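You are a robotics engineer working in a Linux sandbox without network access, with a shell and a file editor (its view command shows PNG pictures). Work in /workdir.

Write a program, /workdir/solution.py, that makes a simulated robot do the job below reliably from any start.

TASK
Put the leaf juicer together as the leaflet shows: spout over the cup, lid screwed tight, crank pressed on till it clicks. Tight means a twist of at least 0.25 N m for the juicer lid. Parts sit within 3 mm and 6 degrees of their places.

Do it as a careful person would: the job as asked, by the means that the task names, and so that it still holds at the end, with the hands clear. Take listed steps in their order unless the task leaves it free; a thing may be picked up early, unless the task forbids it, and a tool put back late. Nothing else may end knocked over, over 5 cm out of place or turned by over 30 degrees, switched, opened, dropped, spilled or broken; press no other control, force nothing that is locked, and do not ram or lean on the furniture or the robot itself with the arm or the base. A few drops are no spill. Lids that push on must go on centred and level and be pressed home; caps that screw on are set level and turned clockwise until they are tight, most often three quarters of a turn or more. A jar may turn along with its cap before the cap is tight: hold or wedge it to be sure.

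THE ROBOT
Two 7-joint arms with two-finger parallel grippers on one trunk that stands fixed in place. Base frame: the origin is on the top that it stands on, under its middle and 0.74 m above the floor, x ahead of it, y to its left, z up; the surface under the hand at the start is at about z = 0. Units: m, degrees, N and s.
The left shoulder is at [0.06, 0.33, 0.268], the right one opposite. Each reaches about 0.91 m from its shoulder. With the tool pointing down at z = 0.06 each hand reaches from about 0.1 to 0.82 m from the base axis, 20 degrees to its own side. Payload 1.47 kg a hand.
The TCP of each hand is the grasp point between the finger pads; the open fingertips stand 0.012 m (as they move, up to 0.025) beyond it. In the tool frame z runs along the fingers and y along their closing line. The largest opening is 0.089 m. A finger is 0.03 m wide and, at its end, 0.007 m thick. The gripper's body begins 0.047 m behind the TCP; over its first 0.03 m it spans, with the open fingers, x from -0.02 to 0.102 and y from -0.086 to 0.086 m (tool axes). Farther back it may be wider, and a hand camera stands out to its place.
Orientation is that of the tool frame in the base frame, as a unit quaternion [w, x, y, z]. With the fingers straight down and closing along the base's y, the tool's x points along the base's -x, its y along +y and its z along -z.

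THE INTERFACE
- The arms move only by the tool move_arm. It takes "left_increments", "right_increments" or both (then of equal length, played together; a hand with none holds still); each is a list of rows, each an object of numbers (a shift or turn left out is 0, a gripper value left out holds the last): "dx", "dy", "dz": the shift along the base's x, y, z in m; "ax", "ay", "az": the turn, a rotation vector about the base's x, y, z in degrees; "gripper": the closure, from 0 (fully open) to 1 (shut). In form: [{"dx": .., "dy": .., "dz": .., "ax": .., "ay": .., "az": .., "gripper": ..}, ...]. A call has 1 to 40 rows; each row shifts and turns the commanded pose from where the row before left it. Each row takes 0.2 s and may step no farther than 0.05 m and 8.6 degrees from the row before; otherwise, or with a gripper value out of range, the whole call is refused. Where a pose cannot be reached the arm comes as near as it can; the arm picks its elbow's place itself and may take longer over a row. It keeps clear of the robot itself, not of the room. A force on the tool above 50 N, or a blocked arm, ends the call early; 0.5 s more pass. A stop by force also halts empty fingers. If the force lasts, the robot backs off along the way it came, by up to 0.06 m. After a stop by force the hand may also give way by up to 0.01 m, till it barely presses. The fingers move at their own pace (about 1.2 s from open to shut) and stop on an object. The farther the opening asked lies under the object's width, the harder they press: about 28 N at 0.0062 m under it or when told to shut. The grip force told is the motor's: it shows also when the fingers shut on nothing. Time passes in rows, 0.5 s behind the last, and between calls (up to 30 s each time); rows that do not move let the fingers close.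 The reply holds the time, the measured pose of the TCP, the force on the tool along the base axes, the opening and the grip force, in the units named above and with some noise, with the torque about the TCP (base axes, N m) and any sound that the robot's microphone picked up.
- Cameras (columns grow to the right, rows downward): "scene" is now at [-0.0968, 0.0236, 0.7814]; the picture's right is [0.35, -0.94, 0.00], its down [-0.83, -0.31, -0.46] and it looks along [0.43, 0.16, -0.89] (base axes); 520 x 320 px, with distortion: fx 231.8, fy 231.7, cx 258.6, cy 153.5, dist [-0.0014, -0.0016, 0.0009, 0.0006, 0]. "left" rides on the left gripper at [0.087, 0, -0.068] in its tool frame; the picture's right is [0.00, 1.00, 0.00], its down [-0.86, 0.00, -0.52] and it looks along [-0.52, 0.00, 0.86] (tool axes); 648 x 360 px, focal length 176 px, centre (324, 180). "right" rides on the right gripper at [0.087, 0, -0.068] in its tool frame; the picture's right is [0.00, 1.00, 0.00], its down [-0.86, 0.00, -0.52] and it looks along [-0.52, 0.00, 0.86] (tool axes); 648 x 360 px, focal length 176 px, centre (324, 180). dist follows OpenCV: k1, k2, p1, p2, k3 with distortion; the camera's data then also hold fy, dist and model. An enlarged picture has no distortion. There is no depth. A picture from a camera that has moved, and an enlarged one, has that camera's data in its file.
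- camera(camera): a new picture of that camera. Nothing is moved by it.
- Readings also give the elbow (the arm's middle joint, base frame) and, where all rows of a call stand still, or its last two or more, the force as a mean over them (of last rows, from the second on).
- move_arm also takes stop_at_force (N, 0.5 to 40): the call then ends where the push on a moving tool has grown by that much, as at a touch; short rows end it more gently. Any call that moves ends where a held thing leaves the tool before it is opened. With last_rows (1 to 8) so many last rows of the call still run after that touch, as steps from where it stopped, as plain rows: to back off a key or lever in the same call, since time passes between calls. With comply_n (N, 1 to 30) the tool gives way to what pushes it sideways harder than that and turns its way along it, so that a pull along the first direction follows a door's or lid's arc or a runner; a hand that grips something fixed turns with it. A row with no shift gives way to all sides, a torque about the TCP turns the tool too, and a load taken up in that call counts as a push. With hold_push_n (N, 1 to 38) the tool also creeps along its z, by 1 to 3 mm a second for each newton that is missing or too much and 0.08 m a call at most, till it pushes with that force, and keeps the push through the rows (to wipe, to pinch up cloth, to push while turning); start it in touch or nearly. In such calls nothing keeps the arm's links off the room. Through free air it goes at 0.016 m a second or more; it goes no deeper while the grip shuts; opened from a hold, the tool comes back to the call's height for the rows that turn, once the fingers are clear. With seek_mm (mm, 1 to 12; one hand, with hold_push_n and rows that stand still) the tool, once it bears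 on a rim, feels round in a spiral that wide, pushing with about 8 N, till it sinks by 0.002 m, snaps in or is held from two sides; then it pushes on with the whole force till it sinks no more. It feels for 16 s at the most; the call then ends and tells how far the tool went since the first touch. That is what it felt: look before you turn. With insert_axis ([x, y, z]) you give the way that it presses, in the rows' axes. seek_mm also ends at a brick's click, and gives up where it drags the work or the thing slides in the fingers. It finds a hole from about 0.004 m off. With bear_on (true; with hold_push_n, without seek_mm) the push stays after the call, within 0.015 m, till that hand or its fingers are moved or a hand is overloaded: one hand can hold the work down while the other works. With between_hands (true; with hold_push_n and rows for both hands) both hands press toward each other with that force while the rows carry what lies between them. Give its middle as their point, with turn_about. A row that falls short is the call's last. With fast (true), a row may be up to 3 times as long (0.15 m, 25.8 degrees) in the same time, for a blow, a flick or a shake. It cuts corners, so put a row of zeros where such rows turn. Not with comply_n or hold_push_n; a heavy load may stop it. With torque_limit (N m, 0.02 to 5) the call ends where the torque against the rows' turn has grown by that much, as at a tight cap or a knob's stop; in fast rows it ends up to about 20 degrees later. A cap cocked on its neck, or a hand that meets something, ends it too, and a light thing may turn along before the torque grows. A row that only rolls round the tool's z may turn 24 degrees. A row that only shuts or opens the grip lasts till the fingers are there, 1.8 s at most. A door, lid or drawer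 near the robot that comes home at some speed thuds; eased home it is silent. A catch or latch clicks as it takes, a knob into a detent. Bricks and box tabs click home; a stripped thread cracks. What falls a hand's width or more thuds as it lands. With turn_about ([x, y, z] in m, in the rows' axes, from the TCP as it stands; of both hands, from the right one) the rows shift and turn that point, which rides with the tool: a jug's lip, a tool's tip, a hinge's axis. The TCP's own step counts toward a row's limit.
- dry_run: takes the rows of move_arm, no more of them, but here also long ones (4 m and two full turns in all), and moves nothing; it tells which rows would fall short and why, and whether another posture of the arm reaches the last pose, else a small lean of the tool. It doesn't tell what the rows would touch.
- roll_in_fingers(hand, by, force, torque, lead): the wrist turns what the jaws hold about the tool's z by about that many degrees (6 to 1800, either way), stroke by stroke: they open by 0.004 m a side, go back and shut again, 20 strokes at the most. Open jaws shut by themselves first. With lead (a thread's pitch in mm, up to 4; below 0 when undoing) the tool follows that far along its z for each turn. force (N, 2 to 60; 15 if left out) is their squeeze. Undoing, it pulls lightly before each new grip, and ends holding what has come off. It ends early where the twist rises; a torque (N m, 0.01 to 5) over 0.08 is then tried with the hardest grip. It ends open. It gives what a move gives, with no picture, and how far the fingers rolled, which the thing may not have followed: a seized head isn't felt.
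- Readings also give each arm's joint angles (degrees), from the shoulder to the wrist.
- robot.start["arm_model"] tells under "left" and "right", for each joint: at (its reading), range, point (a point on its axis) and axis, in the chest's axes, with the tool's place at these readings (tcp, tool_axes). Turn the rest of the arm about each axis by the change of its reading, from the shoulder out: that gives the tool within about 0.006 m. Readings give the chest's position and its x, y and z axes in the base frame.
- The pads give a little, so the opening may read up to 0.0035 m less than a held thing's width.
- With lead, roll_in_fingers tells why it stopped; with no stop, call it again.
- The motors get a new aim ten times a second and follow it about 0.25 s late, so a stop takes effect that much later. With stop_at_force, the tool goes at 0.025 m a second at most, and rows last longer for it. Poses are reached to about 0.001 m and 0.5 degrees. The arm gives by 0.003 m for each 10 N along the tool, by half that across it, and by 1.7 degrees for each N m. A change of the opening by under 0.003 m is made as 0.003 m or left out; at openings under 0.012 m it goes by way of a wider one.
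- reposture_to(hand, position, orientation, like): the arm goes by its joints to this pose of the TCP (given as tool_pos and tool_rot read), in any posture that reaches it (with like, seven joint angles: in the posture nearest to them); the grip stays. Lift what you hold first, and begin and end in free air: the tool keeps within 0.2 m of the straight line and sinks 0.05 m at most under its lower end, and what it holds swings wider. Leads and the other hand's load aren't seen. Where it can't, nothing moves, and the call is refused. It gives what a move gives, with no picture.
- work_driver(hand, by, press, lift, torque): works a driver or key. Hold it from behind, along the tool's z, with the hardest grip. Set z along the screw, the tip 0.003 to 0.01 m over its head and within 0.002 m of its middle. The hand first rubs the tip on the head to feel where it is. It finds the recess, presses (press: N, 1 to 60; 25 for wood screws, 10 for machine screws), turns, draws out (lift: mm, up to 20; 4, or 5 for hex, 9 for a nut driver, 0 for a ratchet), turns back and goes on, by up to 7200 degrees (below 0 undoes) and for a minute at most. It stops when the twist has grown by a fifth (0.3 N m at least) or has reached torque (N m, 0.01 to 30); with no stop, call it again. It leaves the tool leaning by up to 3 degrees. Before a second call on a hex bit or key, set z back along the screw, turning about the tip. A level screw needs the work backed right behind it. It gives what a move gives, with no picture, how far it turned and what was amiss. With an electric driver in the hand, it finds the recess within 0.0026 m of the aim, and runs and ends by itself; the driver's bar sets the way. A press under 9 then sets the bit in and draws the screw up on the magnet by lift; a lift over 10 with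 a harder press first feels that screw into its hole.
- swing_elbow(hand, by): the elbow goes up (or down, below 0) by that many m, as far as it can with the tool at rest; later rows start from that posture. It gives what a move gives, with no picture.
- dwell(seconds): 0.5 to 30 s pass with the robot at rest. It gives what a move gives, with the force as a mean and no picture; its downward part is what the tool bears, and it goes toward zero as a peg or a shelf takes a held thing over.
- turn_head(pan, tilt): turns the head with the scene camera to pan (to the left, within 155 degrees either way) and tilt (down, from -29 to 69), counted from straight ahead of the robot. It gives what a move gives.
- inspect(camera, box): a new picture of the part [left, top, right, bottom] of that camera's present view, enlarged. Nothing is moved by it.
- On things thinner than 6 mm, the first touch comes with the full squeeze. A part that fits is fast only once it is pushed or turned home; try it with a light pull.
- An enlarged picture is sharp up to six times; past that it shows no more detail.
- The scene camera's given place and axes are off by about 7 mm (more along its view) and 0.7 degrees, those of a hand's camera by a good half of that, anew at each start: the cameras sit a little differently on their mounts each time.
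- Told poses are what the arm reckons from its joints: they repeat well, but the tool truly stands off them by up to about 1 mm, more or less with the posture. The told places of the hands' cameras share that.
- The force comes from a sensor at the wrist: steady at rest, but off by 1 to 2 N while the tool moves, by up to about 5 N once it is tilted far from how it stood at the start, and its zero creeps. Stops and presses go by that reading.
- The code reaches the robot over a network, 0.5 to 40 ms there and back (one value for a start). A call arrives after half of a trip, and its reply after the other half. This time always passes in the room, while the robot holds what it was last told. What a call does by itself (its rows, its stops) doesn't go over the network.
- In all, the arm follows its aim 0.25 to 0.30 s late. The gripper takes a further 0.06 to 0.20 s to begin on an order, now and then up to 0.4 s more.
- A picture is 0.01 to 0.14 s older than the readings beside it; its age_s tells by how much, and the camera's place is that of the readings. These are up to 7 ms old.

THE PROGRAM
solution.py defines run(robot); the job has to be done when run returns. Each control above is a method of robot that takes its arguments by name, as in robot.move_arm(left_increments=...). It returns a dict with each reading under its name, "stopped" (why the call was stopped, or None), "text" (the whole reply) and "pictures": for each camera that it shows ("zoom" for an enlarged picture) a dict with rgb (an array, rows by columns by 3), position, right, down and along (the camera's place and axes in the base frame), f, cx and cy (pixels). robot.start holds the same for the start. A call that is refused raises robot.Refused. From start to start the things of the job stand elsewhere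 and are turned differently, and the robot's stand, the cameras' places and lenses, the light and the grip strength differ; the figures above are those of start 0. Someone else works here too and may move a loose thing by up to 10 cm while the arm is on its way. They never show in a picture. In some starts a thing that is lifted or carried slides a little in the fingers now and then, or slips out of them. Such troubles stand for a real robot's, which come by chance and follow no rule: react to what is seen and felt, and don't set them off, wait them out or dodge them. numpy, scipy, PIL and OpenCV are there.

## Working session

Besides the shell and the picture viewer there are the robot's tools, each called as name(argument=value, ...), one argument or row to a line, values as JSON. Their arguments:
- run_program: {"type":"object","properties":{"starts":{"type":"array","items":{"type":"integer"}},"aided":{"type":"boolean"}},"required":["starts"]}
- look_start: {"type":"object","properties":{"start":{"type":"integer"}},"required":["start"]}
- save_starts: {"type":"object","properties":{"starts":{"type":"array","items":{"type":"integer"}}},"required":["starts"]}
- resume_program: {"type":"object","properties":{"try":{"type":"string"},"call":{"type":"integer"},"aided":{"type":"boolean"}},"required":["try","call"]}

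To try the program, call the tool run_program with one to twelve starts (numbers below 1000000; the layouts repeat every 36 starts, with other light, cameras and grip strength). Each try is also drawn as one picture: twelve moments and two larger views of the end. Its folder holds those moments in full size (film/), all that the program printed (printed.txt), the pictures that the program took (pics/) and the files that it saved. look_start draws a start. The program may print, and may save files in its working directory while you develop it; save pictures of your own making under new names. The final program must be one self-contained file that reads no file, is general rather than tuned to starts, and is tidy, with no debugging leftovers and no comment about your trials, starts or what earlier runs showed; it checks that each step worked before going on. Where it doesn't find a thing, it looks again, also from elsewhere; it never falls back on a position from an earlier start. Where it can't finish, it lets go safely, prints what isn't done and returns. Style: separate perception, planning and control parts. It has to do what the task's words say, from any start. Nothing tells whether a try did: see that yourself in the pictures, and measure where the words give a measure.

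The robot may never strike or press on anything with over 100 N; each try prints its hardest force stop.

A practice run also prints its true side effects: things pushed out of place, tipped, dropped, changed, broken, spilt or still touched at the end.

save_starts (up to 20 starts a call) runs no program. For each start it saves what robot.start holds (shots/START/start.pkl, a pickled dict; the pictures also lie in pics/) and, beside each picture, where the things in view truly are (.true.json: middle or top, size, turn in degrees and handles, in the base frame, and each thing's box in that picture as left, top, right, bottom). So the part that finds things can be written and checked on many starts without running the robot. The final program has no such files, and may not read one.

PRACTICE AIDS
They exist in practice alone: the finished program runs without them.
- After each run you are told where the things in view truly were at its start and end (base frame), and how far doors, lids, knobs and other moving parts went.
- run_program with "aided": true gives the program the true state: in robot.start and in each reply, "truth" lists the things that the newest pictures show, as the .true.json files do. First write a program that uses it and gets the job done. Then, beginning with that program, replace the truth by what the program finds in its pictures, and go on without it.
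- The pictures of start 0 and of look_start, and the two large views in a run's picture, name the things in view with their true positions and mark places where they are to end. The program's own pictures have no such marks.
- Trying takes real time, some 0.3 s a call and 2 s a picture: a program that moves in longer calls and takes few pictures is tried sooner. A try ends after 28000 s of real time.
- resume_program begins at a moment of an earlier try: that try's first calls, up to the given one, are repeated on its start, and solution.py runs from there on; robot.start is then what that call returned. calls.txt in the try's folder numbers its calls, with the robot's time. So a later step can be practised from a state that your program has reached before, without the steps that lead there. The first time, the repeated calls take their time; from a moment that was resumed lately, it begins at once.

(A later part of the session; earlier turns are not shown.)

```bash
cd /workdir; cat src/70_job.py | cut -c1-200
```

```text
# ======================================================================================
# The job
# ======================================================================================

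STANDOFF = 0.005       # gap at which a part is lined up over what it goes into
LID_TORQUE = 0.4       # N m
MOST_LID_TURN = 1500
LID_TIGHT_Z = 0.136
CRANK_HOME_Z = 0.19
MOST_MOVES = 6         # with one part at a go
MOST_LOOKS = 3         # at a part from above before a hand goes down to it
PATIENCE = 12


class Askew(Trouble):
    """A part is in the fingers, but it isn't known how."""


class Job:
    def __init__(self, robot):
        self.world = World(robot.start)
        self.link = Link(robot, self.world)
        self.eyes = Eyes(self.link, self.world, robot.start)
        self.airspace = Airspace(self.world)
        self.planner = Planner(self.world, self.airspace)
        self.motion = Motion(self.link, self.world, self.airspace)
        self.gauged = set()     # the hands that have had a close look at the base
        self.move = None        # the move that is under way
        self.hindered = False   # whether the last part to be put down met something too early

    # ---- getting to know the place ----

    def calibrate(self):
        for side in SIDES:
            sights = []
            for opening in (WIDEST, 0.027, 0.06):
                self.motion.fingers(side, opening)
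                sights.append(self.eyes.see_fingers(side))
                if len(sights) > 1 and self.eyes.calibrate(side, sights):
                    break
            else:
                raise Trouble(f"the {side} camera doesn't make out its fingers")
            self.motion.fingers(side, WIDEST)

    def find_furniture(self):
        """Finds the table and the leaflet, which the arms have to keep clear of."""
        world, eyes = self.world, self.eyes
        views = []
        for pan in (0, -115, 115):
            self.link("turn_head", pan=pan, tilt=62)
            views.append(eyes.look("scene"))
        if None in views:
            raise Trouble("the table wasn't found")
        world.table = find_table(views)
        bearing = np.degrees(np.arctan2(world.table[1, 3], world.table[0, 3] + 0.15))
        self.link("turn_head", pan=float(np.clip(bearing, -60, 60)), tilt=62)
        views += eyes.look_with_all().values()
        eyes.find_leaflet(views)
        back = apply(world.table, grid(np.arange(-0.5, 0.51, 0.05), [0.15, 0.2, 0.25], [0.1]))
        for _, view in self.tour(back, np.ones(len(back)), lambda: leaflet in world.places):
            views.append(view)
            eyes.find_leaflet(views)
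        if leaflet not in world.places:
            raise Trouble("the leaflet wasn't found")

    def find_juicer(self):
        """Finds the base and as many of the parts as can be seen."""
        views = self.eyes.look_with_all()
        for camera, view in views.items():
            self.eyes.examine(camera, view)
        self.seek([base, *PARTS], seen=views.values(), rounds=5)
        self.seek([base])
        if base not in self.world.places:
            raise Trouble("the base wasn't found")

    def seek(self, things, seen=(), around=None, rounds=8):
        """Looks over the table from more and more places until these things are found."""
        world = self.world
        if all(thing in world.places for thing in things):
            return
        points = world.table_points(0.04, 0.04, 0.025)
        points = points[room_at(points, world.things() + world.stands()) > 0.015]
        interest = np.ones(len(points))
        if around is not None:
            interest += 20 * (np.linalg.norm(points[:, :2] - around[:2], axis=1) < 0.15)
        for view in seen:
            interest *= np.where(self.covered_by(view, points), 0.2, 1)
        for side, view in self.tour(points, interest, lambda: all(thing in world.places for thing in things), rounds):
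            self.eyes.examine(side, view)

    def tour(self, points, interest, enough, rounds=8):
        """Views of the hands' cameras, each from where most is to be seen that is still of interest."""
        lookouts = None
        for _ in range(rounds):
            if enough():
                return
            lookouts = lookouts or self.airspace.lookouts(points)
            merits = [sight @ interest / (8 + effort(posture - self.world.postures[side]))
                      for side, posture, sight in lookouts]
            side, posture, sight = lookouts.pop(int(np.argmax(merits)))
            try:
                self.motion.fingers(side, WIDEST)
                self.motion.travel(side, [posture])
            except Trouble:
                interest *= np.where(sight, 0.8, 1)
                continue
            view = self.eyes.look(side)
            if view:
                interest *= np.where(self.covered_by(view, points), 0.15, np.where(sight, 0.6, 1))
                yield side, view

    def covered_by(self, view, points):
        rest_of_view = view.behind(self.world.things())
        corners = points + 0.02 * np.r_[np.eye(3), -np.eye(3)][:, None]
        return rest_of_view.sees(view.project(corners)).all(0) & (view.pixel_size(points) < 4.5 * MM)

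    # ---- taking a part up and setting it down ----

    def approach(self, wanted):
        """Brings a hand over a part or over what is in its way, going after it if it has been moved. Gives the move."""
        world, looks = self.world, 0
        for _ in range(10):
            move = self.move = self.planner.next_move(wanted)
            part, side, pick = move.part, move.first.side, move.first.pick
            self.motion.fingers(side, move.first.grip.coming * MM)
            try:
                self.motion.travel(side, pick.postures, move.first.drop.postures)
            except NoWay:
                self.planner.spoilt.append((side, pick.tool))
                continue
            if looks < MOST_LOOKS and not self.planner.in_line(world.places[part]):
                before, looks = dict(world.places), looks + 1
                self.eyes.recheck(side, part)
                if part not in world.places or wanted not in world.places:
                    raise Lost(f"the {(wanted if part in world.places else part).name} isn't where it was")
                if world.changed_near(part, before):
                    continue
            if part is not cup or move.grip is SHUT_FINGERS or not self.turns_out_upended(move.first):
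                return move
        raise Trouble(f"no hand came to rest over the {wanted.name}")

    def turns_out_upended(self, move):
        """Feels whether the clear cup's top is open, if that is in doubt. Tells whether its pose was wrong."""
        world, motion, side, place = self.world, self.motion, move.side, self.world.places[cup]
        if len(world.ways[cup]) == 1 or abs(place[2, 2]) < 0.9:
            return False
        rim = pose(world.middle(cup) + CUP.middle, move.pick.tool[:3, :3]) @ shift(z=-fingertip(0))
        rise = max(world.tools[side][2, 3], rim[2, 3] + LOW_THINGS)
        motion.fingers(side, 0)
        motion.reach(side, shift(z=rise - rim[2, 3]) @ rim)
        motion.reach(side, shift(z=0.03) @ rim)
        shut = motion.lower(side, shift(z=-6 * MM) @ rim, gentle=0.02, force=3)
        motion.rise(side, rise)
        world.ways[cup] = [cup.rest_poses[-1 if shut else 0]]
        if shut == (place[2, 2] < 0):
            return False
        world.places[cup] = place @ pose(2 * CUP.middle) @ turn(X_AXIS, 180)
        return True

    def go_round(self, move):
        """Lowers the open fingers to where they can shut on a part, with a close look on the way."""
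        world, motion, part, side, grip = self.world, self.motion, move.part, move.side, move.grip
        motion.fingers(side, grip.coming * MM)
        tool = move.pick.tool
        lowest = apply(tool, gripper(round(grip.coming)).skin)[:, 2].min()
        clear = apply(world.places[part], part.shape.skin)[:, 2].max() + 0.012 - lowest
        motion.reach(side, move.pick.entry)
        motion.reach(side, shift(z=max(clear, LOW_THINGS + 0.01 - lowest)) @ tool)
        if motion.lower(side, shift(z=clear) @ tool, gentle=0):
            raise Trouble(f"the hand met something over the {part.name}")
        if part not in world.fitted:
            self.see_under_hand(move)
        tool = world.places[part] @ move.hold
        motion.reach(side, shift(z=clear) @ tool)
        motion.lower(side, tool)
        if distance(world.tools[side], tool) > 3 * MM:
            raise Trouble(f"the fingers didn't get round the {part.name}")

    def see_under_hand(self, move):
        world, part = self.world, move.part
        view = self.eyes.close_up(move.side, apply(world.places[part], part.shape.skin), 0.012)
        flat = part.rests_at(world.places[part])
        fit = self.eyes.locate(view, part, *(((2, 2, 0.7), (0.3, 0.3, 2)) if flat else ((4, 4, 5), (3, 3, 3))))
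        if fit.agreement < (0.33 if part.shape.clear else 0.4):
            world.lose(part)
            raise Lost(f"the {part.name} isn't under the hand")
        if part is bowl and move.seats and spout_fit(view, fit.frame).agreement < 0.55:
            raise Trouble("the spout isn't where it seemed to be")
        world.places[part] = laid_like(fit.frame, world.places[part]) if flat else fit.frame

    def push(self, move):
        """Slides a part gently aside, after which it has to be found anew."""
        motion, side = self.motion, move.side
        motion.reach(side, move.pick.entry)
        if motion.lower(side, move.pick.tool, gentle=0.012):
            raise Trouble(f"the fingers didn't get behind the {move.part.name}")
        self.world.lose(move.part)
        self.planner.spoilt.append((side, move.pick.tool))
        motion.glide(side, move.drop.tool, 0.004, stop_at_force=6)
        motion.back_off(side, move.drop)

    def pick(self, move):
        self.go_round(move)
        if not self.motion.grasp(move.side, move.grip):
            self.world.lose(move.part)
            raise Trouble(f"the fingers didn't close on the {move.part.name}")
        self.note_load(move, self.world.take(move.part))
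        way_out = self.planner.way_out(move.side)
        if way_out.any():
            self.motion.rise(move.side, self.world.tools[move.side][2, 3] + 3 * MM)
            self.motion.glide(move.side, pose(way_out) @ self.world.tools[move.side], 0.004, stop_at_force=6)
        self.motion.rise(move.side, move.pick.entry[2, 3])
        self.see_load(move.side)

    def note_load(self, move, place):
        """Enters that the fingers have shut on a part at this pose, which centres it between them."""
        grasp = inverse(self.world.tools[move.side]) @ place
        self.world.loads[move.side] = (move.part, shift(y=inverse(move.hold)[1, 3] - grasp[1, 3]) @ grasp)

    def take_over(self, move):
        """Passes a part from one hand to the other in the air."""
        world, motion, side, giver = self.world, self.motion, move.side, move.giver.side
        motion.travel(giver, move.giver.drop.postures[::-1])
        self.see_load(giver)
        motion.fingers(side, WIDEST)
        motion.follow(side, self.airspace.route(side, move.pick.postures[0], world.postures[giver]))
        tool = world.load_pose(giver) @ move.hold
        motion.reach(side, tool @ shift(z=-0.07))
        if motion.glide(side, tool, 0.005, stop_at_force=5) or not motion.grasp(side, move.grip):
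            raise Trouble(f"the {side} hand didn't get hold of the {move.part.name}")
        self.note_load(move, world.load_pose(giver))
        del world.loads[giver]
        motion.fingers(giver, WIDEST)
        motion.back_off(giver, move.giver.drop)
        self.see_load(side)

    def see_load(self, side, *more_points):
        """Measures the part in the fingers, in a view that holds some more points too. Gives the view."""
        part = self.world.loads[side][0]
        points = np.vstack([apply(self.world.load_pose(side), part.shape.skin), *more_points])
        view = self.eyes.close_up(side, points, 0.008)
        self.motion.check_loads()
        if not self.eyes.locate_load(side, view):
            raise Askew(f"the {part.name} doesn't sit in the fingers as it should")
        return view

    def tool_for(self, side, place):
        """The tool pose that brings the part in the fingers to this pose."""
        return place @ inverse(self.world.loads[side][1])

    def release(self, move):
        self.world.unload(move.side)
        self.motion.fingers(move.side, move.grip.leaving * MM)

    def set_down(self, move):
        """Puts a part down on the table; by feel alone if it may have swung round in the fingers."""
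        world, side, part = self.world, move.side, move.part
        try:
            self.see_load(side)
            doubt = part.shape.radius if self.hindered or not part.rests_at(move.target) else 0
        except Askew:
            doubt = part.shape.radius
        tool = self.tool_for(side, move.target)
        self.motion.reach(side, shift(z=LOW_THINGS + 0.01) @ tool)
        self.motion.lower(side, shift(z=-3 * MM - doubt) @ tool, gentle=0.008 + 2 * doubt)
        self.hindered = world.tools[side][2, 3] - tool[2, 3] > 5 * MM + doubt
        if self.hindered:
            raise Trouble(f"something is in the way of the {part.name}")
        self.release(move)
        world.places[part] = move.target
        if doubt:
            self.motion.fingers(side, WIDEST)
            world.lose(part)
        elif part is not cup or len(world.ways[cup]) == 1:
            world.ways[part] = [shift(z=move.target[2, 3]) @ pose(rotation=move.target[:3, :3])]
        self.motion.back_off(side, move.drop)

    # ---- fitting a part ----

    def gauge_base(self, side):
        """Measures the base with this hand's camera, once; what is already on it goes along."""
        world = self.world
        if side not in self.gauged:
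            before = world.places[base]
            view = self.eyes.close_up(side, apply(before, BASE.skin), 0.025)
            fit = self.eyes.locate(view, base, (2, 2, 0.7) if self.gauged else (8, 8, 0.7), (0.2, 0.2, 2))
            if fit.agreement < 0.3:
                raise Trouble("the base isn't seen where it should be")
            change = laid_like(fit.frame, before) @ inverse(before)
            for thing in (base, *world.fitted):
                world.places[thing] = change @ world.places[thing]
            self.gauged.add(side)

    def over(self, side, part, guide, z):
        """The tool pose that holds a part level at this height, in line with a guide."""
        world = self.world
        centre = world.places[guide] @ inverse(guide.seat_pose) @ part.seat_pose
        yaw = yaw_of(world.places[base] if part.keyed else world.load_pose(side))
        return self.tool_for(side, flat_pose(*centre[:2, 3], z, yaw))

    def see_guide(self, side, guide):
        """Measures a guide and the part over it in the same picture. Tells whether the guide was seen."""
        world = self.world
        rim = apply(world.places[guide], guide.shape.skin)
        view = self.see_load(side, rim[length(rim - world.load_pose(side)[:3, 3]) < 0.06])
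        fit = self.eyes.locate(view, guide, (1.2, 1.2, 0.5), (0.2, 0.2, 1))
        if fit.agreement > 0.25:
            world.places[guide] = laid_like(fit.frame, world.places[guide])
        return fit.agreement > 0.25

    def line_up(self, side, part, guide, z):
        """Brings a part in line with a guide, looking from a step aside if the part hides it."""
        world = self.world
        self.motion.lower(side, self.over(side, part, guide, z), gentle=0)
        for _ in range(3):
            before = world.tools[side]
            if not self.see_guide(side, guide) and guide is part.guides[0][0]:
                self.motion.glide(side, before @ shift(y=0.022), 0.008, stop_at_force=6)
                if not self.see_guide(side, guide):
                    raise Trouble(f"the {guide.name} isn't seen where it should be")
            target = self.over(side, part, guide, z)
            self.motion.glide(side, target, 0.002, stop_at_force=6)
            if np.linalg.norm((target - before)[:2, 3]) < 1.2 * MM and angle_between(before, target) < 1.5:
                return

    def slide_in(self, side, part, guide, entry, bottom, last):
        """Lowers a part past the height at which it meets a guide, down to another."""
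        enough = entry - max(1.8 * MM, 0.3 * (entry - bottom)) if last else bottom + MM
        for attempt in range(3):
            self.line_up(side, part, guide, entry + STANDOFF)
            touched = self.motion.lower(side, self.over(side, part, guide, bottom - 4 * MM * last), gentle=0.01 * last)
            if touched and self.world.load_pose(side)[2, 3] > enough and attempt:
                self.motion.feel_for_hole(side)
                self.motion.lower(side, shift(z=bottom - 4 * MM * last - self.world.load_pose(side)[2, 3])
                                  @ self.world.tools[side], gentle=0.01)
            if self.world.load_pose(side)[2, 3] <= enough:
                return
            self.motion.rise(side, self.over(side, part, guide, entry + STANDOFF)[2, 3])
        raise Trouble(f"the {part.name} doesn't go onto the {guide.name}")

    def fit_in(self, move):
        world, side, part = self.world, move.side, move.part
        self.gauge_base(side)
        self.see_load(side)
        guide, entry = part.guides[0]
        self.motion.reach(side, self.over(side, part, guide, world.load_pose(side)[2, 3]))
        bottoms = [entry * MM + STANDOFF for _, entry in part.guides[1:]] + [part.seat[1] * MM]
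        for (guide, entry), bottom in zip(part.guides, bottoms):
            self.slide_in(side, part, guide, entry * MM, bottom, bottom == bottoms[-1])
        if part is lid:
            self.motion.press(side, 5)
        self.release(move)
        self.motion.back_off(side, move.drop)

    def inspect(self, side, part, z):
        """Checks in a picture that a part sits in its place, at this height."""
        world, guide = self.world, part.guides[0][0]
        centre = world.places[guide] @ inverse(guide.seat_pose) @ part.seat_pose
        seat = world.places[part] = flat_pose(*centre[:2, 3], z, yaw_of(world.places[part]))
        self.motion.fingers(side, WIDEST)
        view = self.eyes.close_up(side, apply(seat, part.shape.skin), 0.02)
        fit = self.eyes.locate(view, part, (1.2, 1.2, 0.5), (0.5, 0.5, 2))
        loose = self.eyes.locate(view, part, (2, 2, 3), (4, 4, 2))
        if max(fit.agreement, loose.agreement) < 0.25:
            if part not in world.fitted:
                world.lose(part)
            raise Trouble(f"the {part.name} isn't seen in its place")
        if loose.agreement > 1.3 * fit.agreement and (distance(loose.frame, seat) > 4 * MM or tilt_of(loose.frame) > 5):
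            world.places[part] = loose.frame
            raise Trouble(f"the {part.name} doesn't sit right")
        world.places[part] = laid_like(fit.frame, seat)

    # ---- the steps ----

    def add(self, part):
        """Gets one part into the juicer."""
        world = self.world
        for _ in range(MOST_MOVES):
            if part not in world.places and self.fell_into_place(part):
                break
            self.seek([part], around=world.trails.get(part))
            if part not in world.places:
                world.lose(part)
                raise Trouble(f"the {part.name} wasn't found")
            move = self.approach(part)
            if move.grip is SHUT_FINGERS:
                self.push(move)
                continue
            self.pick(move.first)
            if move.giver:
                self.take_over(move)
            self.motion.travel(move.side, move.drop.postures)
            if move.seats:
                self.fit_in(move)
                break
            self.set_down(move)
        else:
            raise OutOfReach(f"the {part.name} doesn't come within easy reach")
        self.inspect(self.move.side, part, part.seat[1] * MM)
        world.fitted.append(part)

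    def fell_into_place(self, part):
        """Looks whether a part that got away over the juicer has landed in its seat."""
        world = self.world
        if part not in world.trails or length((world.trails[part] - world.seat(part)[:3, 3])[:2]) > 0.04:
            return False
        with contextlib.suppress(Trouble):
            side = self.come_to(part, part.grips).side
            self.motion.fingers(side, WIDEST)
            if self.eyes.sees_seated(side, part):
                world.places[part] = world.seat(part)
        return part in world.places

    def come_to(self, part, grips):
        """Brings a hand over a part in the juicer. Gives the move by which it can get at it."""
        move = self.move = self.planner.handling(part, grips)
        self.motion.travel(move.side, move.pick.postures)
        self.gauge_base(move.side)
        return move

    def screw_tight(self, part):
        """Turns the lid clockwise, stroke by stroke, until the twist rises."""
        world, motion = self.world, self.motion
        move = self.come_to(part, part.grips)
        self.go_round(move)
        side = move.side
        start, end = self.planner.free_roll(side, 120)
        poised = world.tools[side] @ turn(Z_AXIS, start)
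        if end - start < 20:
            raise Trouble("the hand has no room to turn the lid")
        for _ in range(int(MOST_LID_TURN / (end - start))):
            poised[2, 3] = world.tools[side][2, 3]
            motion.fingers(side, (move.grip.width + 11) * MM)
            motion.reach(side, poised)
            text = self.link("roll_in_fingers", hand=side, by=float(end - start), force=25, torque=LID_TORQUE,
                             lead=4)["text"]
            rolled = float(re.search(r"fingers rolled: (\S+)", text)[1])
            sunk = poised[2, 3] - world.tools[side][2, 3]
            world.places[part] = shift(z=-sunk) @ world.places[part] @ turn(Z_AXIS, -rolled)
            if "torque asked" in text:
                break
        else:
            raise Trouble("the lid doesn't get tight")
        motion.fingers(side, (move.grip.width + 14) * MM)
        motion.back_off(side, move.pick)
        self.inspect(side, part, LID_TIGHT_Z)

    def press_home(self, part):
        """Presses on the crank's hub with shut fingers, harder each time, until it clicks."""
        move = self.come_to(part, [HUB_PRESS])
        side, tool = move.side, self.world.places[part] @ move.hold
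        self.motion.fingers(side, 0)
        self.motion.reach(side, shift(z=0.04) @ tool)
        self.motion.lower(side, shift(z=-8 * MM) @ tool, gentle=0.01)
        clicked = any("snap" in self.motion.press(side, force, rows=15) for force in (26, 32, 38))
        self.motion.back_off(side, move.pick)
        if not clicked:
            raise Trouble("the crank didn't click")
        self.inspect(side, part, CRANK_HOME_Z)

    # ---- what to do when a step goes wrong ----

    def persist(self, step, part):
        """Does a step, trying again after trouble."""
        failures = 0
        while True:
            try:
                self.recover()
                step(part)
                self.move = None
                return
            except Trouble as trouble:
                print(f"Trouble: {trouble}.")
                self.learn_from(trouble, part)
                failures += trouble.weight
                if failures >= PATIENCE:
                    raise

    def learn_from(self, trouble, part):
        """Has a part looked for anew if it seems out of reach, and else shuns the pose that failed."""
        world, move = self.world, self.move
        if isinstance(trouble, OutOfReach) and part not in world.fitted:
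            world.lose(part)
        elif move and not isinstance(trouble, Lost):
            failed, site = (move, move.drop) if world.loads else (move.first, move.first.pick)
            self.planner.spoilt.append((failed.side, site.tool))

    def recover(self):
        """Leaves the hands of a failed move empty and high up."""
        world, motion = self.world, self.motion
        steps = {step.side: step for step in (self.move, self.move.first)} if self.move else {}
        for side, step in sorted(steps.items(), key=lambda pair: pair[0] in world.loads):
            if side not in world.loads:
                motion.fingers(side, max(world.openings[side], step.grip.width * MM) + 0.012)
            for site in filter(None, (step.pick, step.drop)):
                motion.back_off(side, site)
            if side in world.loads:
                self.move = self.planner.way_down(dataclasses.replace(step, giver=None))
                motion.travel(side, self.move.drop.postures)
                self.set_down(self.move)
        self.move = None

    def let_go(self):
        """Puts down whatever is still held, where it is if there is no better way."""
        try:
            self.recover()
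        except Trouble:
            for side in list(self.world.loads):
                start = self.world.tools[side]
                self.motion.lower(side, shift(z=-start[2, 3]) @ start)
                self.world.unload(side)
                self.motion.fingers(side, WIDEST)
                self.motion.rise(side, start[2, 3])

    def stand_clear(self):
        """Takes both hands away from the juicer."""
        world = self.world
        for side in SIDES:
            if base in world.places and distance(world.tools[side], world.places[base] @ shift(z=0.2)) < 0.2:
                self.motion.rise(side, 0.36)


def run(robot):
    job = Job(robot)
    steps = [("put in", job.add, part) for part in PARTS]
    steps.insert(PARTS.index(lid) + 1, ("screw tight", job.screw_tight, lid))
    steps.append(("press home", job.press_home, crank))
    try:
        job.calibrate()
        job.find_furniture()
        job.find_juicer()
        while steps:
            job.persist(*steps[0][1:])
            del steps[0]
        print("The juicer is put together.")
    except Exception as trouble:   # whatever it is, the hands still have to let go
        print(f"Giving up: {trouble}. Not done:", ", ".join(f"{what} the {part.name}" for what, _, part in steps) + ".")
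    with contextlib.suppress(Trouble):
        job.let_go()
        job.stand_clear()
```

```bash
cd /workdir; cat src/40_detect.py src/22_things.py | cut -c1-200; cat tmp/c71.py; cat dev/lib.py; cat dev/build.sh
```

```text
# ======================================================================================
# Perception: finding things
# ======================================================================================

Aspect = collections.namedtuple("Aspect", "edges tangents patches paints weights halo")
SLANT = (1, -2, 2)   # an ordinary direction to see a thing from


@functools.cache
def aspect(shape, direction):
    """What a shape shows toward a direction. Paints that cover little of it weigh more for their area."""
    eye = shape.middle + max(0.35, 3 * shape.radius) * unit(np.array(direction))
    points, paints, away = shape.sketch(eye, 26)
    painted = (away == 0) & [paint in PAINTS for paint in paints]
    paints = paint_numbers(paints[painted])
    weights = (np.bincount(paints)[paints] / max(len(paints), 1)) ** -0.5
    return Aspect(*shape.visible_edges(eye, shape.radius / 6), points[painted], paints, weights,
                  points[(away > 1.5) & (away < 2.5)])


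def likeness(view, shape, frames, blur=None):
    """For each pose, a quick guess at how much of the colours and, given a blur, the edges the shape explains."""
    eyes = ((view.eye - frames[:, :3, 3])[:, None] @ frames[:, :3, :3])[:, 0]
    codes = np.rint(3 * unit(eyes - shape.middle)).astype(int)
    _, firsts, groups = np.unique(codes @ [49, 7, 1], return_index=True, return_inverse=True)
    usual, odds, result = aspect(shape, SLANT), view.picture.paint_odds, np.zeros(len(frames))
    for group, first in enumerate(firsts):
        look, chosen = aspect(shape, tuple(codes[first])), frames[groups == group]
        merit = view.sample(odds, apply(chosen, look.patches), look.paints) @ look.weights / usual.weights.sum()
        spilt = view.sample(odds, apply(chosen, look.halo), np.bincount(usual.paints).argmax())
        merit -= np.maximum(spilt, 0).sum(1) / len(usual.halo)
        if blur is not None:
            points = apply(chosen, look.edges)
            pixels, normals = view.normals(points, look.tangents @ chosen[:, :3, :3].transpose(0, 2, 1))
            support = (view.picture.edge_support(pixels, normals, blur) - 0.2) * view.sees(pixels)
            merit = 0.5 * merit + 0.8 * support.sum(1) / len(usual.edges)
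        result[groups == group] = merit
    return result


def overlap(view, shape, frame):
    """How well a placed shape and the patch of its paints in the picture cover each other, from 0 to 1."""
    points, paints, away = shape.sketch(apply(inverse(frame), view.eye), 50)
    pixels = view.project(apply(frame, points))
    chances, seen = (np.float32(view.picture.read(view.picture.paint_odds, pixels)) + 1) / 2, view.sees(pixels)
    inside, outside = seen & (away == 0), seen & (away > 1) & (away < 10)
    any_own = chances[:, paints_of(shape)].max(1)
    found = (chances[inside, paint_numbers(paints[inside])] + any_own[inside]).sum() / 2
    return found / (inside.sum() + np.maximum(2 * any_own[outside] - 1, 0).sum() + 1)


def peaks(guesses, merits, apart, count, least):
    """The best rows of x, y and yaw, leaving out those that are much like a better one."""
    chosen = []
    while len(chosen) < count and merits.max(initial=least) > least:
        chosen.append(guesses[merits.argmax()])
        alike = ((np.linalg.norm(guesses[:, :2] - chosen[-1][:2], axis=1) < apart)
                 & (abs(wrap(guesses[:, 2] - chosen[-1][2])) < 50))
        merits = np.where(alike, least, merits)
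    return chosen


def spots_round(centres, reach, step):
    """Level grids of points within reach of some centres."""
    offsets = grid(*[np.arange(-reach, reach + MM, step)] * 2, [0])
    return (np.reshape(centres, (-1, 1, 3)) + offsets[length(offsets) < reach]).reshape(-1, 3)


def search(views, thing, rest, spots, step, yaws=None):
    """Likely poses of a thing that lies in one way on the table, as pairs of merit and pose, the best first.

    Its middle is tried over spots that are a step apart.
    """
    shape, middle = thing.shape, apply(rest, thing.shape.middle)
    if not len(spots):
        return []
    if yaws is None:
        yaws = [0] if thing.plain and abs(rest[2, 2]) > 0.99 else range(0, 360, 15)

    def frames(guesses):
        x, y, yaw = np.transpose(guesses)
        return flat_pose(x, y, 0, yaw) @ pose(-middle * (1, 1, 0)) @ rest

    def merits(guesses, fineness=None):
        size = np.median([view.pixel_size(np.r_[guesses[0, :2], middle[2]]) for view in views])
        return sum(likeness(view, shape, frames(guesses), fineness and min(8, round(0.5 * fineness / size)))
                   for view in views)

    guesses = np.c_[np.repeat(spots[:, :2], len(yaws), 0), np.tile(yaws, len(spots))]
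    guesses = guesses[np.argsort(-in_batches(merits, guesses, 800))[:400]]
    nudges = grid(*[np.linspace(-0.7, 0.7, 5) * step] * 2, np.linspace(-9, 9, 5) if len(yaws) > 1 else [0])
    found = []
    for guess in peaks(guesses, merits(guesses, step), shape.radius / 2, 4, -0.1):
        near = merits(guess + nudges, step / 3)
        found.append((near.max(), frames(guess + nudges[[near.argmax()]])[0]))
    return sorted(found, key=lambda pair: -pair[0])


def search_step(shape):
    return max(shape.radius / 11, 5 * MM)


def blobs(view, shape, points, count, least):
    """For each paint of a shape, those of some points round which it stands out most."""
    merits = [view.paint_blob(paint, points, 0.6 * shape.radius) for paint in paints_of(shape)]
    return [peak for merit in merits for peak in peaks(points, merit, 1.2 * shape.radius, count, least)]


def sightings(view, table, thing, rests, free_points):
    """Where a thing may have its middle by a camera's whole view, the likeliest first."""
    shape, step, found = thing.shape, 1.3 * search_step(thing.shape), []
    table_only = view.behind([(SURROUNDINGS, table)])
    for rest in rests:
        centres = blobs(table_only, shape, free_points * (1, 1, 0) + apply(rest, shape.middle) * Z_AXIS, 5, 0.04)
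        found += search([view], thing, rest, spots_round(centres, 0.55 * shape.radius, step), step)
    return [apply(frame, shape.middle) for merit, frame in sorted(found, key=lambda pair: -pair[0]) if merit > 0.15]


Sighting = collections.namedtuple("Sighting", "score thing frame")


def explanations(view, middle, rests, height_slack):
    """What may lie near a point, by a close view, the best first. `rests` tells how each thing may lie."""
    guesses = []
    for thing, ways in rests.items():
        step = search_step(thing.shape)
        spots = spots_round(middle, 0.03, step)
        if view.sample(view.picture.paint_odds, spots[:, None], paints_of(thing.shape)).clip(0).max(1).mean() > 0.03:
            found = [pair for rest in ways for pair in search([view], thing, rest, spots, step)]
            found.sort(key=lambda pair: -pair[0])
            guesses += [(merit, thing, frame) for merit, frame in found[:3 + len(ways)]]
    found = []
    for merit, thing, frame in guesses:
        if merit > max(0.05, 0.5 * max(guess[0] for guess in guesses)):
            fit = measure([(view, thing.shape)], Slack(frame, (2, 2, height_slack), (0.3, 0.3, 5)), 2)
            found.append(Sighting(rating(view, thing, fit), thing, laid_like(fit.frame, frame)))
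    return sorted(found, key=lambda sighting: -sighting.score)


def rating(view, thing, fit):
    """How well a measured pose explains both the edges and the colours of a picture, up to 1."""
    if fit.in_view < 0.5:
        return 0.0
    score = (fit.agreement + overlap(view, thing.shape, fit.frame)) / 2
    if thing is bowl:
        spout = spout_fit(view, fit.frame)
        score -= 0.2 * spout.in_view * max(0, 0.7 - spout.agreement)
    return score


def tumbled(views, thing, middle, ways, supports):
    """Sightings of a thing that leans or perches somewhere along the first view's line of sight to a point.

    Having more freedom than those of a thing that lies flat, they get a lower score, the more so from a single view.
    """
    shape, found = thing.shape, []

    def fitted(some_views, frame, reach):
        slack = Slack(frame, [reach] * 3, [reach] * 3, pose(apply(frame, shape.middle)))
        return measure([(view, shape) for view in some_views], slack, 1)

    for frame in bred_poses(views, thing, middle, tilt_of(np.array(ways)), supports):
        frame = fitted(views, fitted(views, frame, 5).frame, 2).frame
        skin = apply(frame, shape.skin)
        lowest, propped = skin[:, 2].min(), room_at(skin, supports).min() < 8 * MM
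        if lowest > -4 * MM and (propped or lowest < 8 * MM and thing.askew_by(frame) > 15):
            score = np.mean([rating(view, thing, fitted([view], frame, 1)) for view in views]) - 0.06 / len(views) ** 2
            found.append(Sighting(score, thing, unrolled(frame) if thing.plain else frame))
    return found


def unrolled(frame):
    """A pose turned about its own z until its x is level, as in the poses in which a plain thing rests."""
    return frame @ turn(Z_AXIS, np.degrees(np.arctan2(-frame[2, 0], frame[2, 1])))


def bred_poses(views, thing, middle, tilts, supports, count=5000):
    """A few unlike poses that are left when the best of many random ones are varied less and less.

    Each is tilted within a right angle of one of these tilts.
    """
    dice, shape, eye = np.random.default_rng(0), thing.shape, views[0].eye
    line = eye + np.linspace(0.4, 2, 400)[:, None] * (middle - eye)
    line = line[(line[:, 2] > 0) & (np.minimum(line[:, 2], room_at(line, supports)) < shape.radius)]
    centres = dice.choice(np.vstack([middle, line]), count) + dice.normal(size=(count, 3)) * 0.25 * shape.radius
    spins = Rotation.from_quat(dice.normal(size=(count, 4)))
    for spread, kept in ((1, 200), (0.7, 100), (0.5, 60), (0.3, 40), (0.2, 20), (0.1, 7)):
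        frames = np.tile(np.eye(4), (len(centres), 1, 1))
        frames[:, :3, :3], frames[:, :3, 3] = spins.as_matrix(), centres - spins.apply(shape.middle)
        merits = 20 * np.minimum(apply(frames, shape.skin[::3])[..., 2].min(1) + 3 * MM, 0)
        for view in views:
            blur = min(8, round(0.15 * spread * shape.radius / view.pixel_size(middle)) + 1)
            merits += in_batches(functools.partial(likeness, view, shape, blur=blur), frames, 2500) / len(views)
        order = np.argsort((abs(tilt_of(frames)[:, None] - tilts).min(1) > 90) - merits)
        axes = frames[order, :3, 2:3] if thing.plain else frames[order, :3, ::2]
        best = order[np.sort(np.unique(np.rint(2 * axes), axis=0, return_index=True)[1])[:kept]]
        parents, scatter = np.resize(best, count // 2), spread * (np.arange(count // 2) >= len(best))[:, None]
        nudges = dice.normal(size=(3, len(parents), 3)) * scatter
        deeper = nudges[1, :, :1] * unit(middle - eye)
        centres = centres[parents] + shape.radius * (0.12 * nudges[0] + 0.4 * deeper)
        spins = Rotation.from_rotvec(0.3 * nudges[2]) * spins[parents]
    return frames[best]


def spout_fit(view, frame):
    """Whether the spout, which alone tells how the bowl is turned, shows where it should."""
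    return refine([(view.behind([(BOWL_BODY, frame)]), SPOUT)], Slack(frame, (0.5, 0.5, 0.5), (0.2, 0.2, 1)),
                  np.zeros(6), (2, 1.5))


def laid_like(measured, resting):
    """A measured pose, given the height and tilt of a pose that rests on the table."""
    twist = yaw_of(measured @ inverse(resting))
    return flat_pose(*measured[:2, 3], resting[2, 3], twist) @ pose(rotation=resting[:3, :3])


def table_tint(view, points):
    """The commonest plain colour at these points of the picture."""
    picture, pixels = view.picture, view.project(points)
    plain = view.sees(pixels) & (np.linalg.norm(picture.read(picture.grain(2), pixels), axis=1) < 0.2)
    tints = picture.read(picture.tints, pixels[plain])
    if len(tints) < 30:
        return None
    alike = (abs(tints[::len(tints) // 200 + 1, None, :2] - tints[:, :2]) < (0.02, 0.035)).all(2)
    return np.median(tints[alike[alike.sum(1).argmax()]], axis=0)


def find_table(views):
    """The table's frame: where its top covers most of the table's colour, backed by the wall's."""
    cell, steps = 0.02, np.arange(-1.5, 1.5, 0.02)
    spots = grid(steps, steps, [0])
    votes = sum(view.sample(view.picture.table_odds, spots) for view in views)
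    votes = np.clip(votes, -1, 1).reshape(len(steps), -1).astype(np.float32)
    best, frame = -np.inf, None
    for yaw in range(0, 180, 2):
        index = ((apply(turn(Z_AXIS, yaw), spots)[:, 1::-1] - steps[0]) / cell).astype(np.float32)
        turned = cv2.remap(votes, index.reshape(*votes.shape, 2), None, cv2.INTER_LINEAR)
        covered = cv2.blur(turned, tuple(np.rint(2 * TABLE_HALF[::-1] / cell).astype(int)))
        if covered.max() > best:
            best, frame = covered.max(), turn(Z_AXIS, yaw) @ pose(spots[covered.argmax()])
    slack = Slack(frame, (20, 20, 0.1), (0.01, 0.01, 2))
    frame = refine([(view, TABLE) for view in views], slack, np.zeros(6), (8, 5, 3)).frame
    wall = grid(np.arange(-0.7, 0.7, 0.02), [TABLE_HALF[1]], np.arange(0.04, 0.4, 0.02))

    def backing(table):
        return sum(view.sample(view.picture.paint_odds, apply(table, wall), paint_numbers(["tile"])).clip(0).sum()
                   for view in views)

    return max(frame, frame @ turn(Z_AXIS, 180), key=backing)

# The table's frame lies in the middle of its top, with y toward the wall behind it.
TABLE_HALF = np.array([0.70, 0.43])
TABLE = Shape(lines=Lines([(700, 430, 0), (-700, 430, 0), (-700, -430, 0), (700, -430, 0), (700, 430, 0)]), clear=True)
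SURROUNDINGS = Shape(*[Block((side * 700, side * 9000), (-9000, 9000), (-1, 0)) for side in (1, -1)],
                     *[Block((-9000, 9000), (side * 430, side * 9000), (-1, 0)) for side in (1, -1)])
WALLS = Shape(Block((-1500, 1500), (430, 900), (-100, 1500)), Block((980, 1500), (-1500, 900), (-100, 1500)))
LEAFLET = Shape(Block((-210, 210), (0, 3), (0, 300), "paper", "xz"), Block((75, 195), (-1, 0), (12, 85), "pine", "xz"),
                Block((-195, -115), (-1, 0), (200, 240), "pine"),
                Block((-210, 210), (3, 165), (90, 140)), Block((-210, 210), (3, 90), (45, 225)))
UNDER_LEAFLET = Shape(Block((-225, 225), (12, 165), (0, 300)))


@dataclasses.dataclass(frozen=True)
class Grip:
    """A way to hold a part, in mm and degrees."""

    width: float
    point: tuple           # where the fingers aim, in the part's frame
    pitch: float = 0       # angle of the fingers to the part's -z
    roll: float = 0        # turn of the hand about the fingers
    past: float = 0        # how far the fingertips go beyond the point
    aside: float = 0       # how far the hand stands off the point along its closing line
    corner: float = 0      # and along its x, so that slanting fingers hold with their lower corners
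    spare: float = 16      # how much wider the fingers come on
    bearings: tuple = tuple(range(0, 360, 15))

    @property
    def coming(self):
        return self.width + self.spare

    @property
    def leaving(self):
        return self.width + min(self.spare, 12)

    def hold(self, bearing):
        """The tool's pose in the part's frame."""
        return (pose(np.multiply(self.point, MM)) @ turn(Z_AXIS, bearing) @ turn(Y_AXIS, self.pitch) @ TOOL_DOWN
                @ turn(Z_AXIS, self.roll) @ pose(np.multiply((self.corner, self.aside, self.past), MM))
                @ shift(z=-fingertip(self.width * MM)))


UPRIGHT = (0, 25, -25)
ALL_ROUND = (*UPRIGHT, 45, -45, 65, -65, 90, -90, 115, -115, 135, -135, 155, -155, 180)


def grips(width, point, pitches=ALL_ROUND, past=0, **options):
    """Ways to take a round part across. The more they come from the side, the farther they go past its axis."""
    return tuple(Grip(width, point, pitch, past=past * abs(math.sin(math.radians(pitch))), **options)
                 for pitch in pitches)


def end_grips(width, point, **options):
    """Ways to take a lying part by its two ends."""
    return tuple(Grip(width, point, 90, roll, **options) for roll in (90, -90))


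@dataclasses.dataclass(eq=False, repr=False)
class Thing:
    name: str
    shape: Shape
    rests: tuple = ((0, 0),)   # tilt and roll of each way it can lie on the table
    usual: int = 1             # how many of the first rests are usual ones
    plain: bool = False        # whether it looks the same all round its z
    keyed: bool = False        # whether it fits only when turned like the base
    grips: tuple = ()          # those from which it can be fitted
    other_grips: tuple = ()    # those that only serve to put it elsewhere or to turn it over
    seat: tuple = (0, 0)       # x and z in the base's frame at which it comes to rest when put in
    guides: tuple = ()         # the things that it slides over or into, with the z at which it meets each

    def rest_poses(self):
        return [self.grounded(turn(X_AXIS, tilt) @ turn(Z_AXIS, roll)) for tilt, roll in self.rests]

    def grounded(self, frame):
        """A pose raised or lowered until the thing just touches the table."""
        return shift(z=-apply(frame, self.shape.skin)[:, 2].min()) @ frame

    def rests_at(self, frame):
        """Whether this pose is one in which it lies freely on the table."""
        return any((abs(frame[2] - rest[2]) < (0.01, 0.01, 0.01, MM)).all() for rest in self.rest_poses)

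    def askew_by(self, frame):
        """The least angle between this pose and one in which it lies freely on the table."""
        rests = np.array(self.rest_poses)
        if self.plain:
            return abs(tilt_of(rests) - tilt_of(frame)).min()
        return np.degrees(np.arccos(min(1, (rests[:, 2, :3] @ frame[2, :3]).max())))

    @property
    def seat_pose(self):
        return shift(self.seat[0] * MM, 0, self.seat[1] * MM)


ANY_WAY_UP = ((0, 0), (90, 0), (180, 0))
leaflet = Thing("leaflet", LEAFLET, rests=((-27.8, 0),))
base = Thing("base", BASE)
cup = Thing("cup", CUP, ANY_WAY_UP, plain=True, seat=(66.7, 12), guides=((base, 15.6),),
            grips=grips(52, (0, 0, 30), UPRIGHT),
            other_grips=grips(52, (0, 0, 28), past=8) + end_grips(52, (0, 0, 26), past=6))
sieve = Thing("sieve", SIEVE, ANY_WAY_UP, plain=True, seat=(66.7, 50), guides=((base, 64),),
              grips=grips(53.5, (0, 0, 15), UPRIGHT),
              other_grips=grips(53.5, (0, 0, 15), (45, -45, 90, -90), past=6) + grips(44.4, (0, 0, 11), ALL_ROUND[-5:]))
bowl = Thing("bowl", BOWL, ((0, 0), (90, -20), (90, 90), (90, 200), (180, 0)), keyed=True,
             seat=(0, 78), guides=((base, 90),),
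             grips=grips(52, (0, 0, 46), UPRIGHT, bearings=tuple(range(90, 271, 15))),
             other_grips=grips(52, (0, 0, 49), past=7) + grips(52, (0, 0, 34), ALL_ROUND[-7:], past=7))
basket = Thing("basket", BASKET, ANY_WAY_UP, plain=True, seat=(0, 97), guides=((bowl, 148),),
               grips=(Grip(43.6, (0, 0, 52)), *grips(43.6, (0, 0, 48), UPRIGHT[1:])),
               other_grips=grips(43.6, (0, 0, 31), past=8) + end_grips(61, (0, 0, 30.5), past=4))
ring = Thing("seal ring", RING, plain=True, seat=(0, 148), guides=((basket, 158),),
             grips=tuple(Grip(8.5, (0, 0, 5.5), aside=aside, spare=10.5) for aside in (21.5, -21.5)),
             other_grips=tuple(Grip(8.5, (0, 0, 2.5), pitch, aside=aside, corner=math.copysign(15, pitch), spare=10.5)
                               for pitch in (45, 25, -25) for aside in (21.5, -21.5)))
auger = Thing("auger", AUGER, ((0, 0), (90, 0)), plain=True, seat=(0, 99.5), guides=((basket, 158),),
              grips=grips(12, (0, 0, 76), UPRIGHT),
              other_grips=grips(12, (0, 0, 80), ALL_ROUND[3:], past=5) + grips(35.2, (0, 0, 30), past=5))
lid = Thing("lid", LID, ((0, 0), (157, -90), (90, 90)), seat=(0, 144), guides=((auger, 205), (ring, 158), (bowl, 148)),
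            grips=(Grip(60.4, (0, 0, 9)),),
            other_grips=grips(60.4, (0, 0, 12), past=6) + grips(18.4, (-19.2, 0, 30), UPRIGHT[:1]))
crank = Thing("crank", CRANK, ((90, 0), (-90, 0), (0, 0)), usual=2, keyed=True, seat=(0, 191.5), guides=((auger, 205),),
              grips=(Grip(22, (0, 0, 4), bearings=(0, 180)),),
              other_grips=grips(22, (65, 0, 28), past=3) + end_grips(20.6, (0, 0, 10.3), past=2)
              + end_grips(42.2, (65, 0, 21.1), past=2)
              + tuple(Grip(22, (0, 0, 9), pitch, corner=math.copysign(13, pitch)) for pitch in (45, 25, -25)))
HUB_PRESS = Grip(0, (0, 0, 20.6), past=-4, spare=0)
SHUT_FINGERS = Grip(0, (0, 0, 0), spare=0)
PARTS = (cup, sieve, bowl, basket, ring, auger, lid, crank)
SEARCH_ORDER = (lid, sieve, ring, auger, bowl, cup, basket, crank)   # those that could pass for others come last
exec(open('/workdir/dev/lib.py').read())
import re
run=sys.argv[1]; R=rec(run); G=collections.deque(maxlen=5); truth=None
for l in open(f'runs/{run}/trace.txt'):
    m=re.match(r'\[(\d+)\] !! DROP cup \[\((\[.*\]), (\d+)',l)
    if m: truth=np.array(eval(m[2])),int(m[3])
    m=re.match(r'\[(\d+)\] identify (\w+) cup \[\s*(\S+)\s+(\S+)\s*\]',l)
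    if m and truth and truth[0][2]>0.03:
        n=int(m[1]); j,v=view_at(R,n); w=j.world; j.eyes.glimpses=G; w.places.pop(cup,None)
        ray=v.frame[:3,:3]@np.r_[((v.picture.size-1)/2-v.picture.centre)/v.picture.focal,1]
        xy=np.array([float(m[3]),float(m[4])])/1000; t=(xy-v.eye[:2])@ray[:2]/(ray[:2]@ray[:2]); mid=np.r_[xy,np.clip(v.eye[2]+t*ray[2],0.01,0.06)]
        if length(mid-truth[0])>0.08: continue
        t0=time.time(); f=sorted(j.eyes.tumbled_sightings(v.among(w.things()),mid,cup),key=lambda s:-s.score)
        print(n,truth[1],*['%.2f e%.0f/%.0f'%(s.score,1000*length(apply(s.frame,CUP.middle)-truth[0]),tilt_of(s.frame)) for s in f[:4]],'%.0fs'%(time.time()-t0),flush=True)
import os; os.environ["OPENBLAS_NUM_THREADS"]="1"
import sys,pickle,glob,json,os,time
for _f in sorted(glob.glob('/workdir/src/*.py')): exec(compile(open(_f).read(),_f,'exec'))
sys.path.insert(0,'/workdir/dev')
from mont import mont
np.set_printoptions(precision=2,suppress=True,linewidth=170)
def shot(s):
    st=pickle.load(open(f'/workdir/shots/{s}/start.pkl','rb')); tr={}
    for f in glob.glob(f'/workdir/shots/{s}/**/*.true.json',recursive=True):
        for t in json.load(open(f))['things']: tr[t['name']]=t
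    return st,tr
def rec(d):
    out=[]; f=open(glob.glob(f'/workdir/runs/{d}')[0]+'/rec.pkl','rb')
    while True:
        try: n,kw,r=pickle.load(f)
        except EOFError: return out
        if isinstance(r,dict):
            for p in r['pictures'].values(): p['rgb']=cv2.imdecode(np.frombuffer(p['rgb'],np.uint8),1)
        out.append((n,kw,r))
def toolpose(st,h): return pose(st[h+'_tool_pos'],Rotation.from_quat(st[h+'_tool_rot'],scalar_first=True).as_matrix())
def campose(p): return pose(p['position'],Rotation.from_matrix(np.column_stack([p['right'],p['down'],p['along']])).as_matrix())
def overlay(v,items,scale=2,crop=None,sp=4,hide=True):
    im=cv2.resize(v.picture.rgb.astype(np.uint8)[:,:,::-1],None,fx=scale,fy=scale,interpolation=cv2.INTER_CUBIC); al=[]
    for sh,fr in items:
        P,T=sh.visible_edges(apply(inverse(fr),v.eye),sp*v.pixel_size(fr[:3,3])); P=apply(fr,P)
        uv=(v.project(P)+0.5)*scale-0.5; al.append(uv)
        ok=v.picture.shows(uv/scale)
        if hide: ok&=range_to(v.screens,v.eye,unit(P-v.eye))>np.linalg.norm(P-v.eye,axis=1)
        for u in uv[ok]: cv2.circle(im,(int(u[0]*16),int(u[1]*16)),12,(255,255,0),-1,cv2.LINE_AA,4)
    if crop:
        uv=np.vstack(al); lo=np.maximum(uv.min(0)-crop,0).astype(int); hi=(uv.max(0)+crop).astype(int); im=im[lo[1]:hi[1],lo[0]:hi[0]]
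    return im
NAMES={'juice cup':cup,'foam sieve':sieve,'spouted bowl':bowl,'strainer basket':basket,'seal ring':ring,'juicer auger':auger,'juicer lid':lid,'juicer crank':crank,'juicer leaflet':leaflet}
CEN={cup:(0,0,26),sieve:(0,0,12),bowl:(16,0,35),basket:(0,0,30.5),ring:(0,0,5),auger:(0,0,52.5),lid:(0,0,21.5),crank:(32.5,0,21)}
def truepose(t):
    th=NAMES[t['name']]
    if th is leaflet: return flat_pose(*t['centre'][:2],0,t['yaw'])@shift(0,-0.09,0)@turn(X_AXIS,-27.8)
    return flat_pose(*t['centre'],t['yaw'])@turn(X_AXIS,t['tilt'])@pose(-np.array(CEN[th])*MM)
cv2.setNumThreads(1)

THINGS={t.name:t for t in (leaflet,base,*PARTS)}
class Fake:
    class Refused(Exception): pass
    def __init__(s,R,n=1): s.R=R; s.n=n; s.start=R[0][2]; s.stop=None
    def __getattr__(s,name):
        def call(**kw):
            if s.stop is not None and s.n>=s.stop: raise StopIteration
            if name=='dwell' and s.R[s.n][0]!='dwell': return s.last
            c,k,r=s.R[s.n]; assert c==name,(s.n,c,name); s.n+=1
            if isinstance(r,str): raise s.Refused(r)
            return r
        return call
def job_at(R,n):
    """The job as it stood when call n was made; its next call gives that call's reply."""
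    f=Fake(R,n); j=Job(f); w=j.world; st=R[n][2]['state']
    f.last=next(R[i][2] for i in range(n-1,-1,-1) if isinstance(R[i][2],dict) and 'left_tool_pos' in R[i][2]); w.read(f.last)
    w.table=st['table']; w.places.update({THINGS[k]:F for k,F in st['places'].items()}); w.fitted+=[THINGS[k] for k in st['fitted']]
    w.loads.update({h:(THINGS[k],F) for h,(k,F) in st['loads'].items()}); j.eyes.head=st['head']
    w.ways.update({THINGS[k]:v for k,v in st.get('ways',{}).items()})
    w.trails.update({THINGS[k]:v for k,v in st.get('trails',{}).items()})
    for c,d in st['lenses'].items(): vars(j.eyes.lenses[c]).update(d)
    return j
def view_at(R,n):
    j=job_at(R,n); c=R[n][1]['camera']; return j,j.eyes.view_of(c,list(R[n][2]['pictures'].values())[0])
def replay(R,stop):
    f=Fake(R); f.stop=stop; j=Job(f)
    try:
        j.calibrate(); j.find_furniture(); j.find_juicer()
        for p in PARTS: j.add(p)
    except StopIteration: pass
    except RuntimeError: pass
    f.stop=None
    return j
#!/bin/sh
# build.sh [final|drop|askew]
cd /workdir
case "$1" in
 final) cat src/*.py > solution.py;;
 "") cat src/*.py dev/trace.py dev/rec.py > solution.py;;
 *) cat src/*.py dev/trace.py dev/rec.py dev/$1.py > solution.py;;
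esac
python3 -c "import ast;ast.parse(open('/workdir/solution.py').read())"; wc -l solution.py
```

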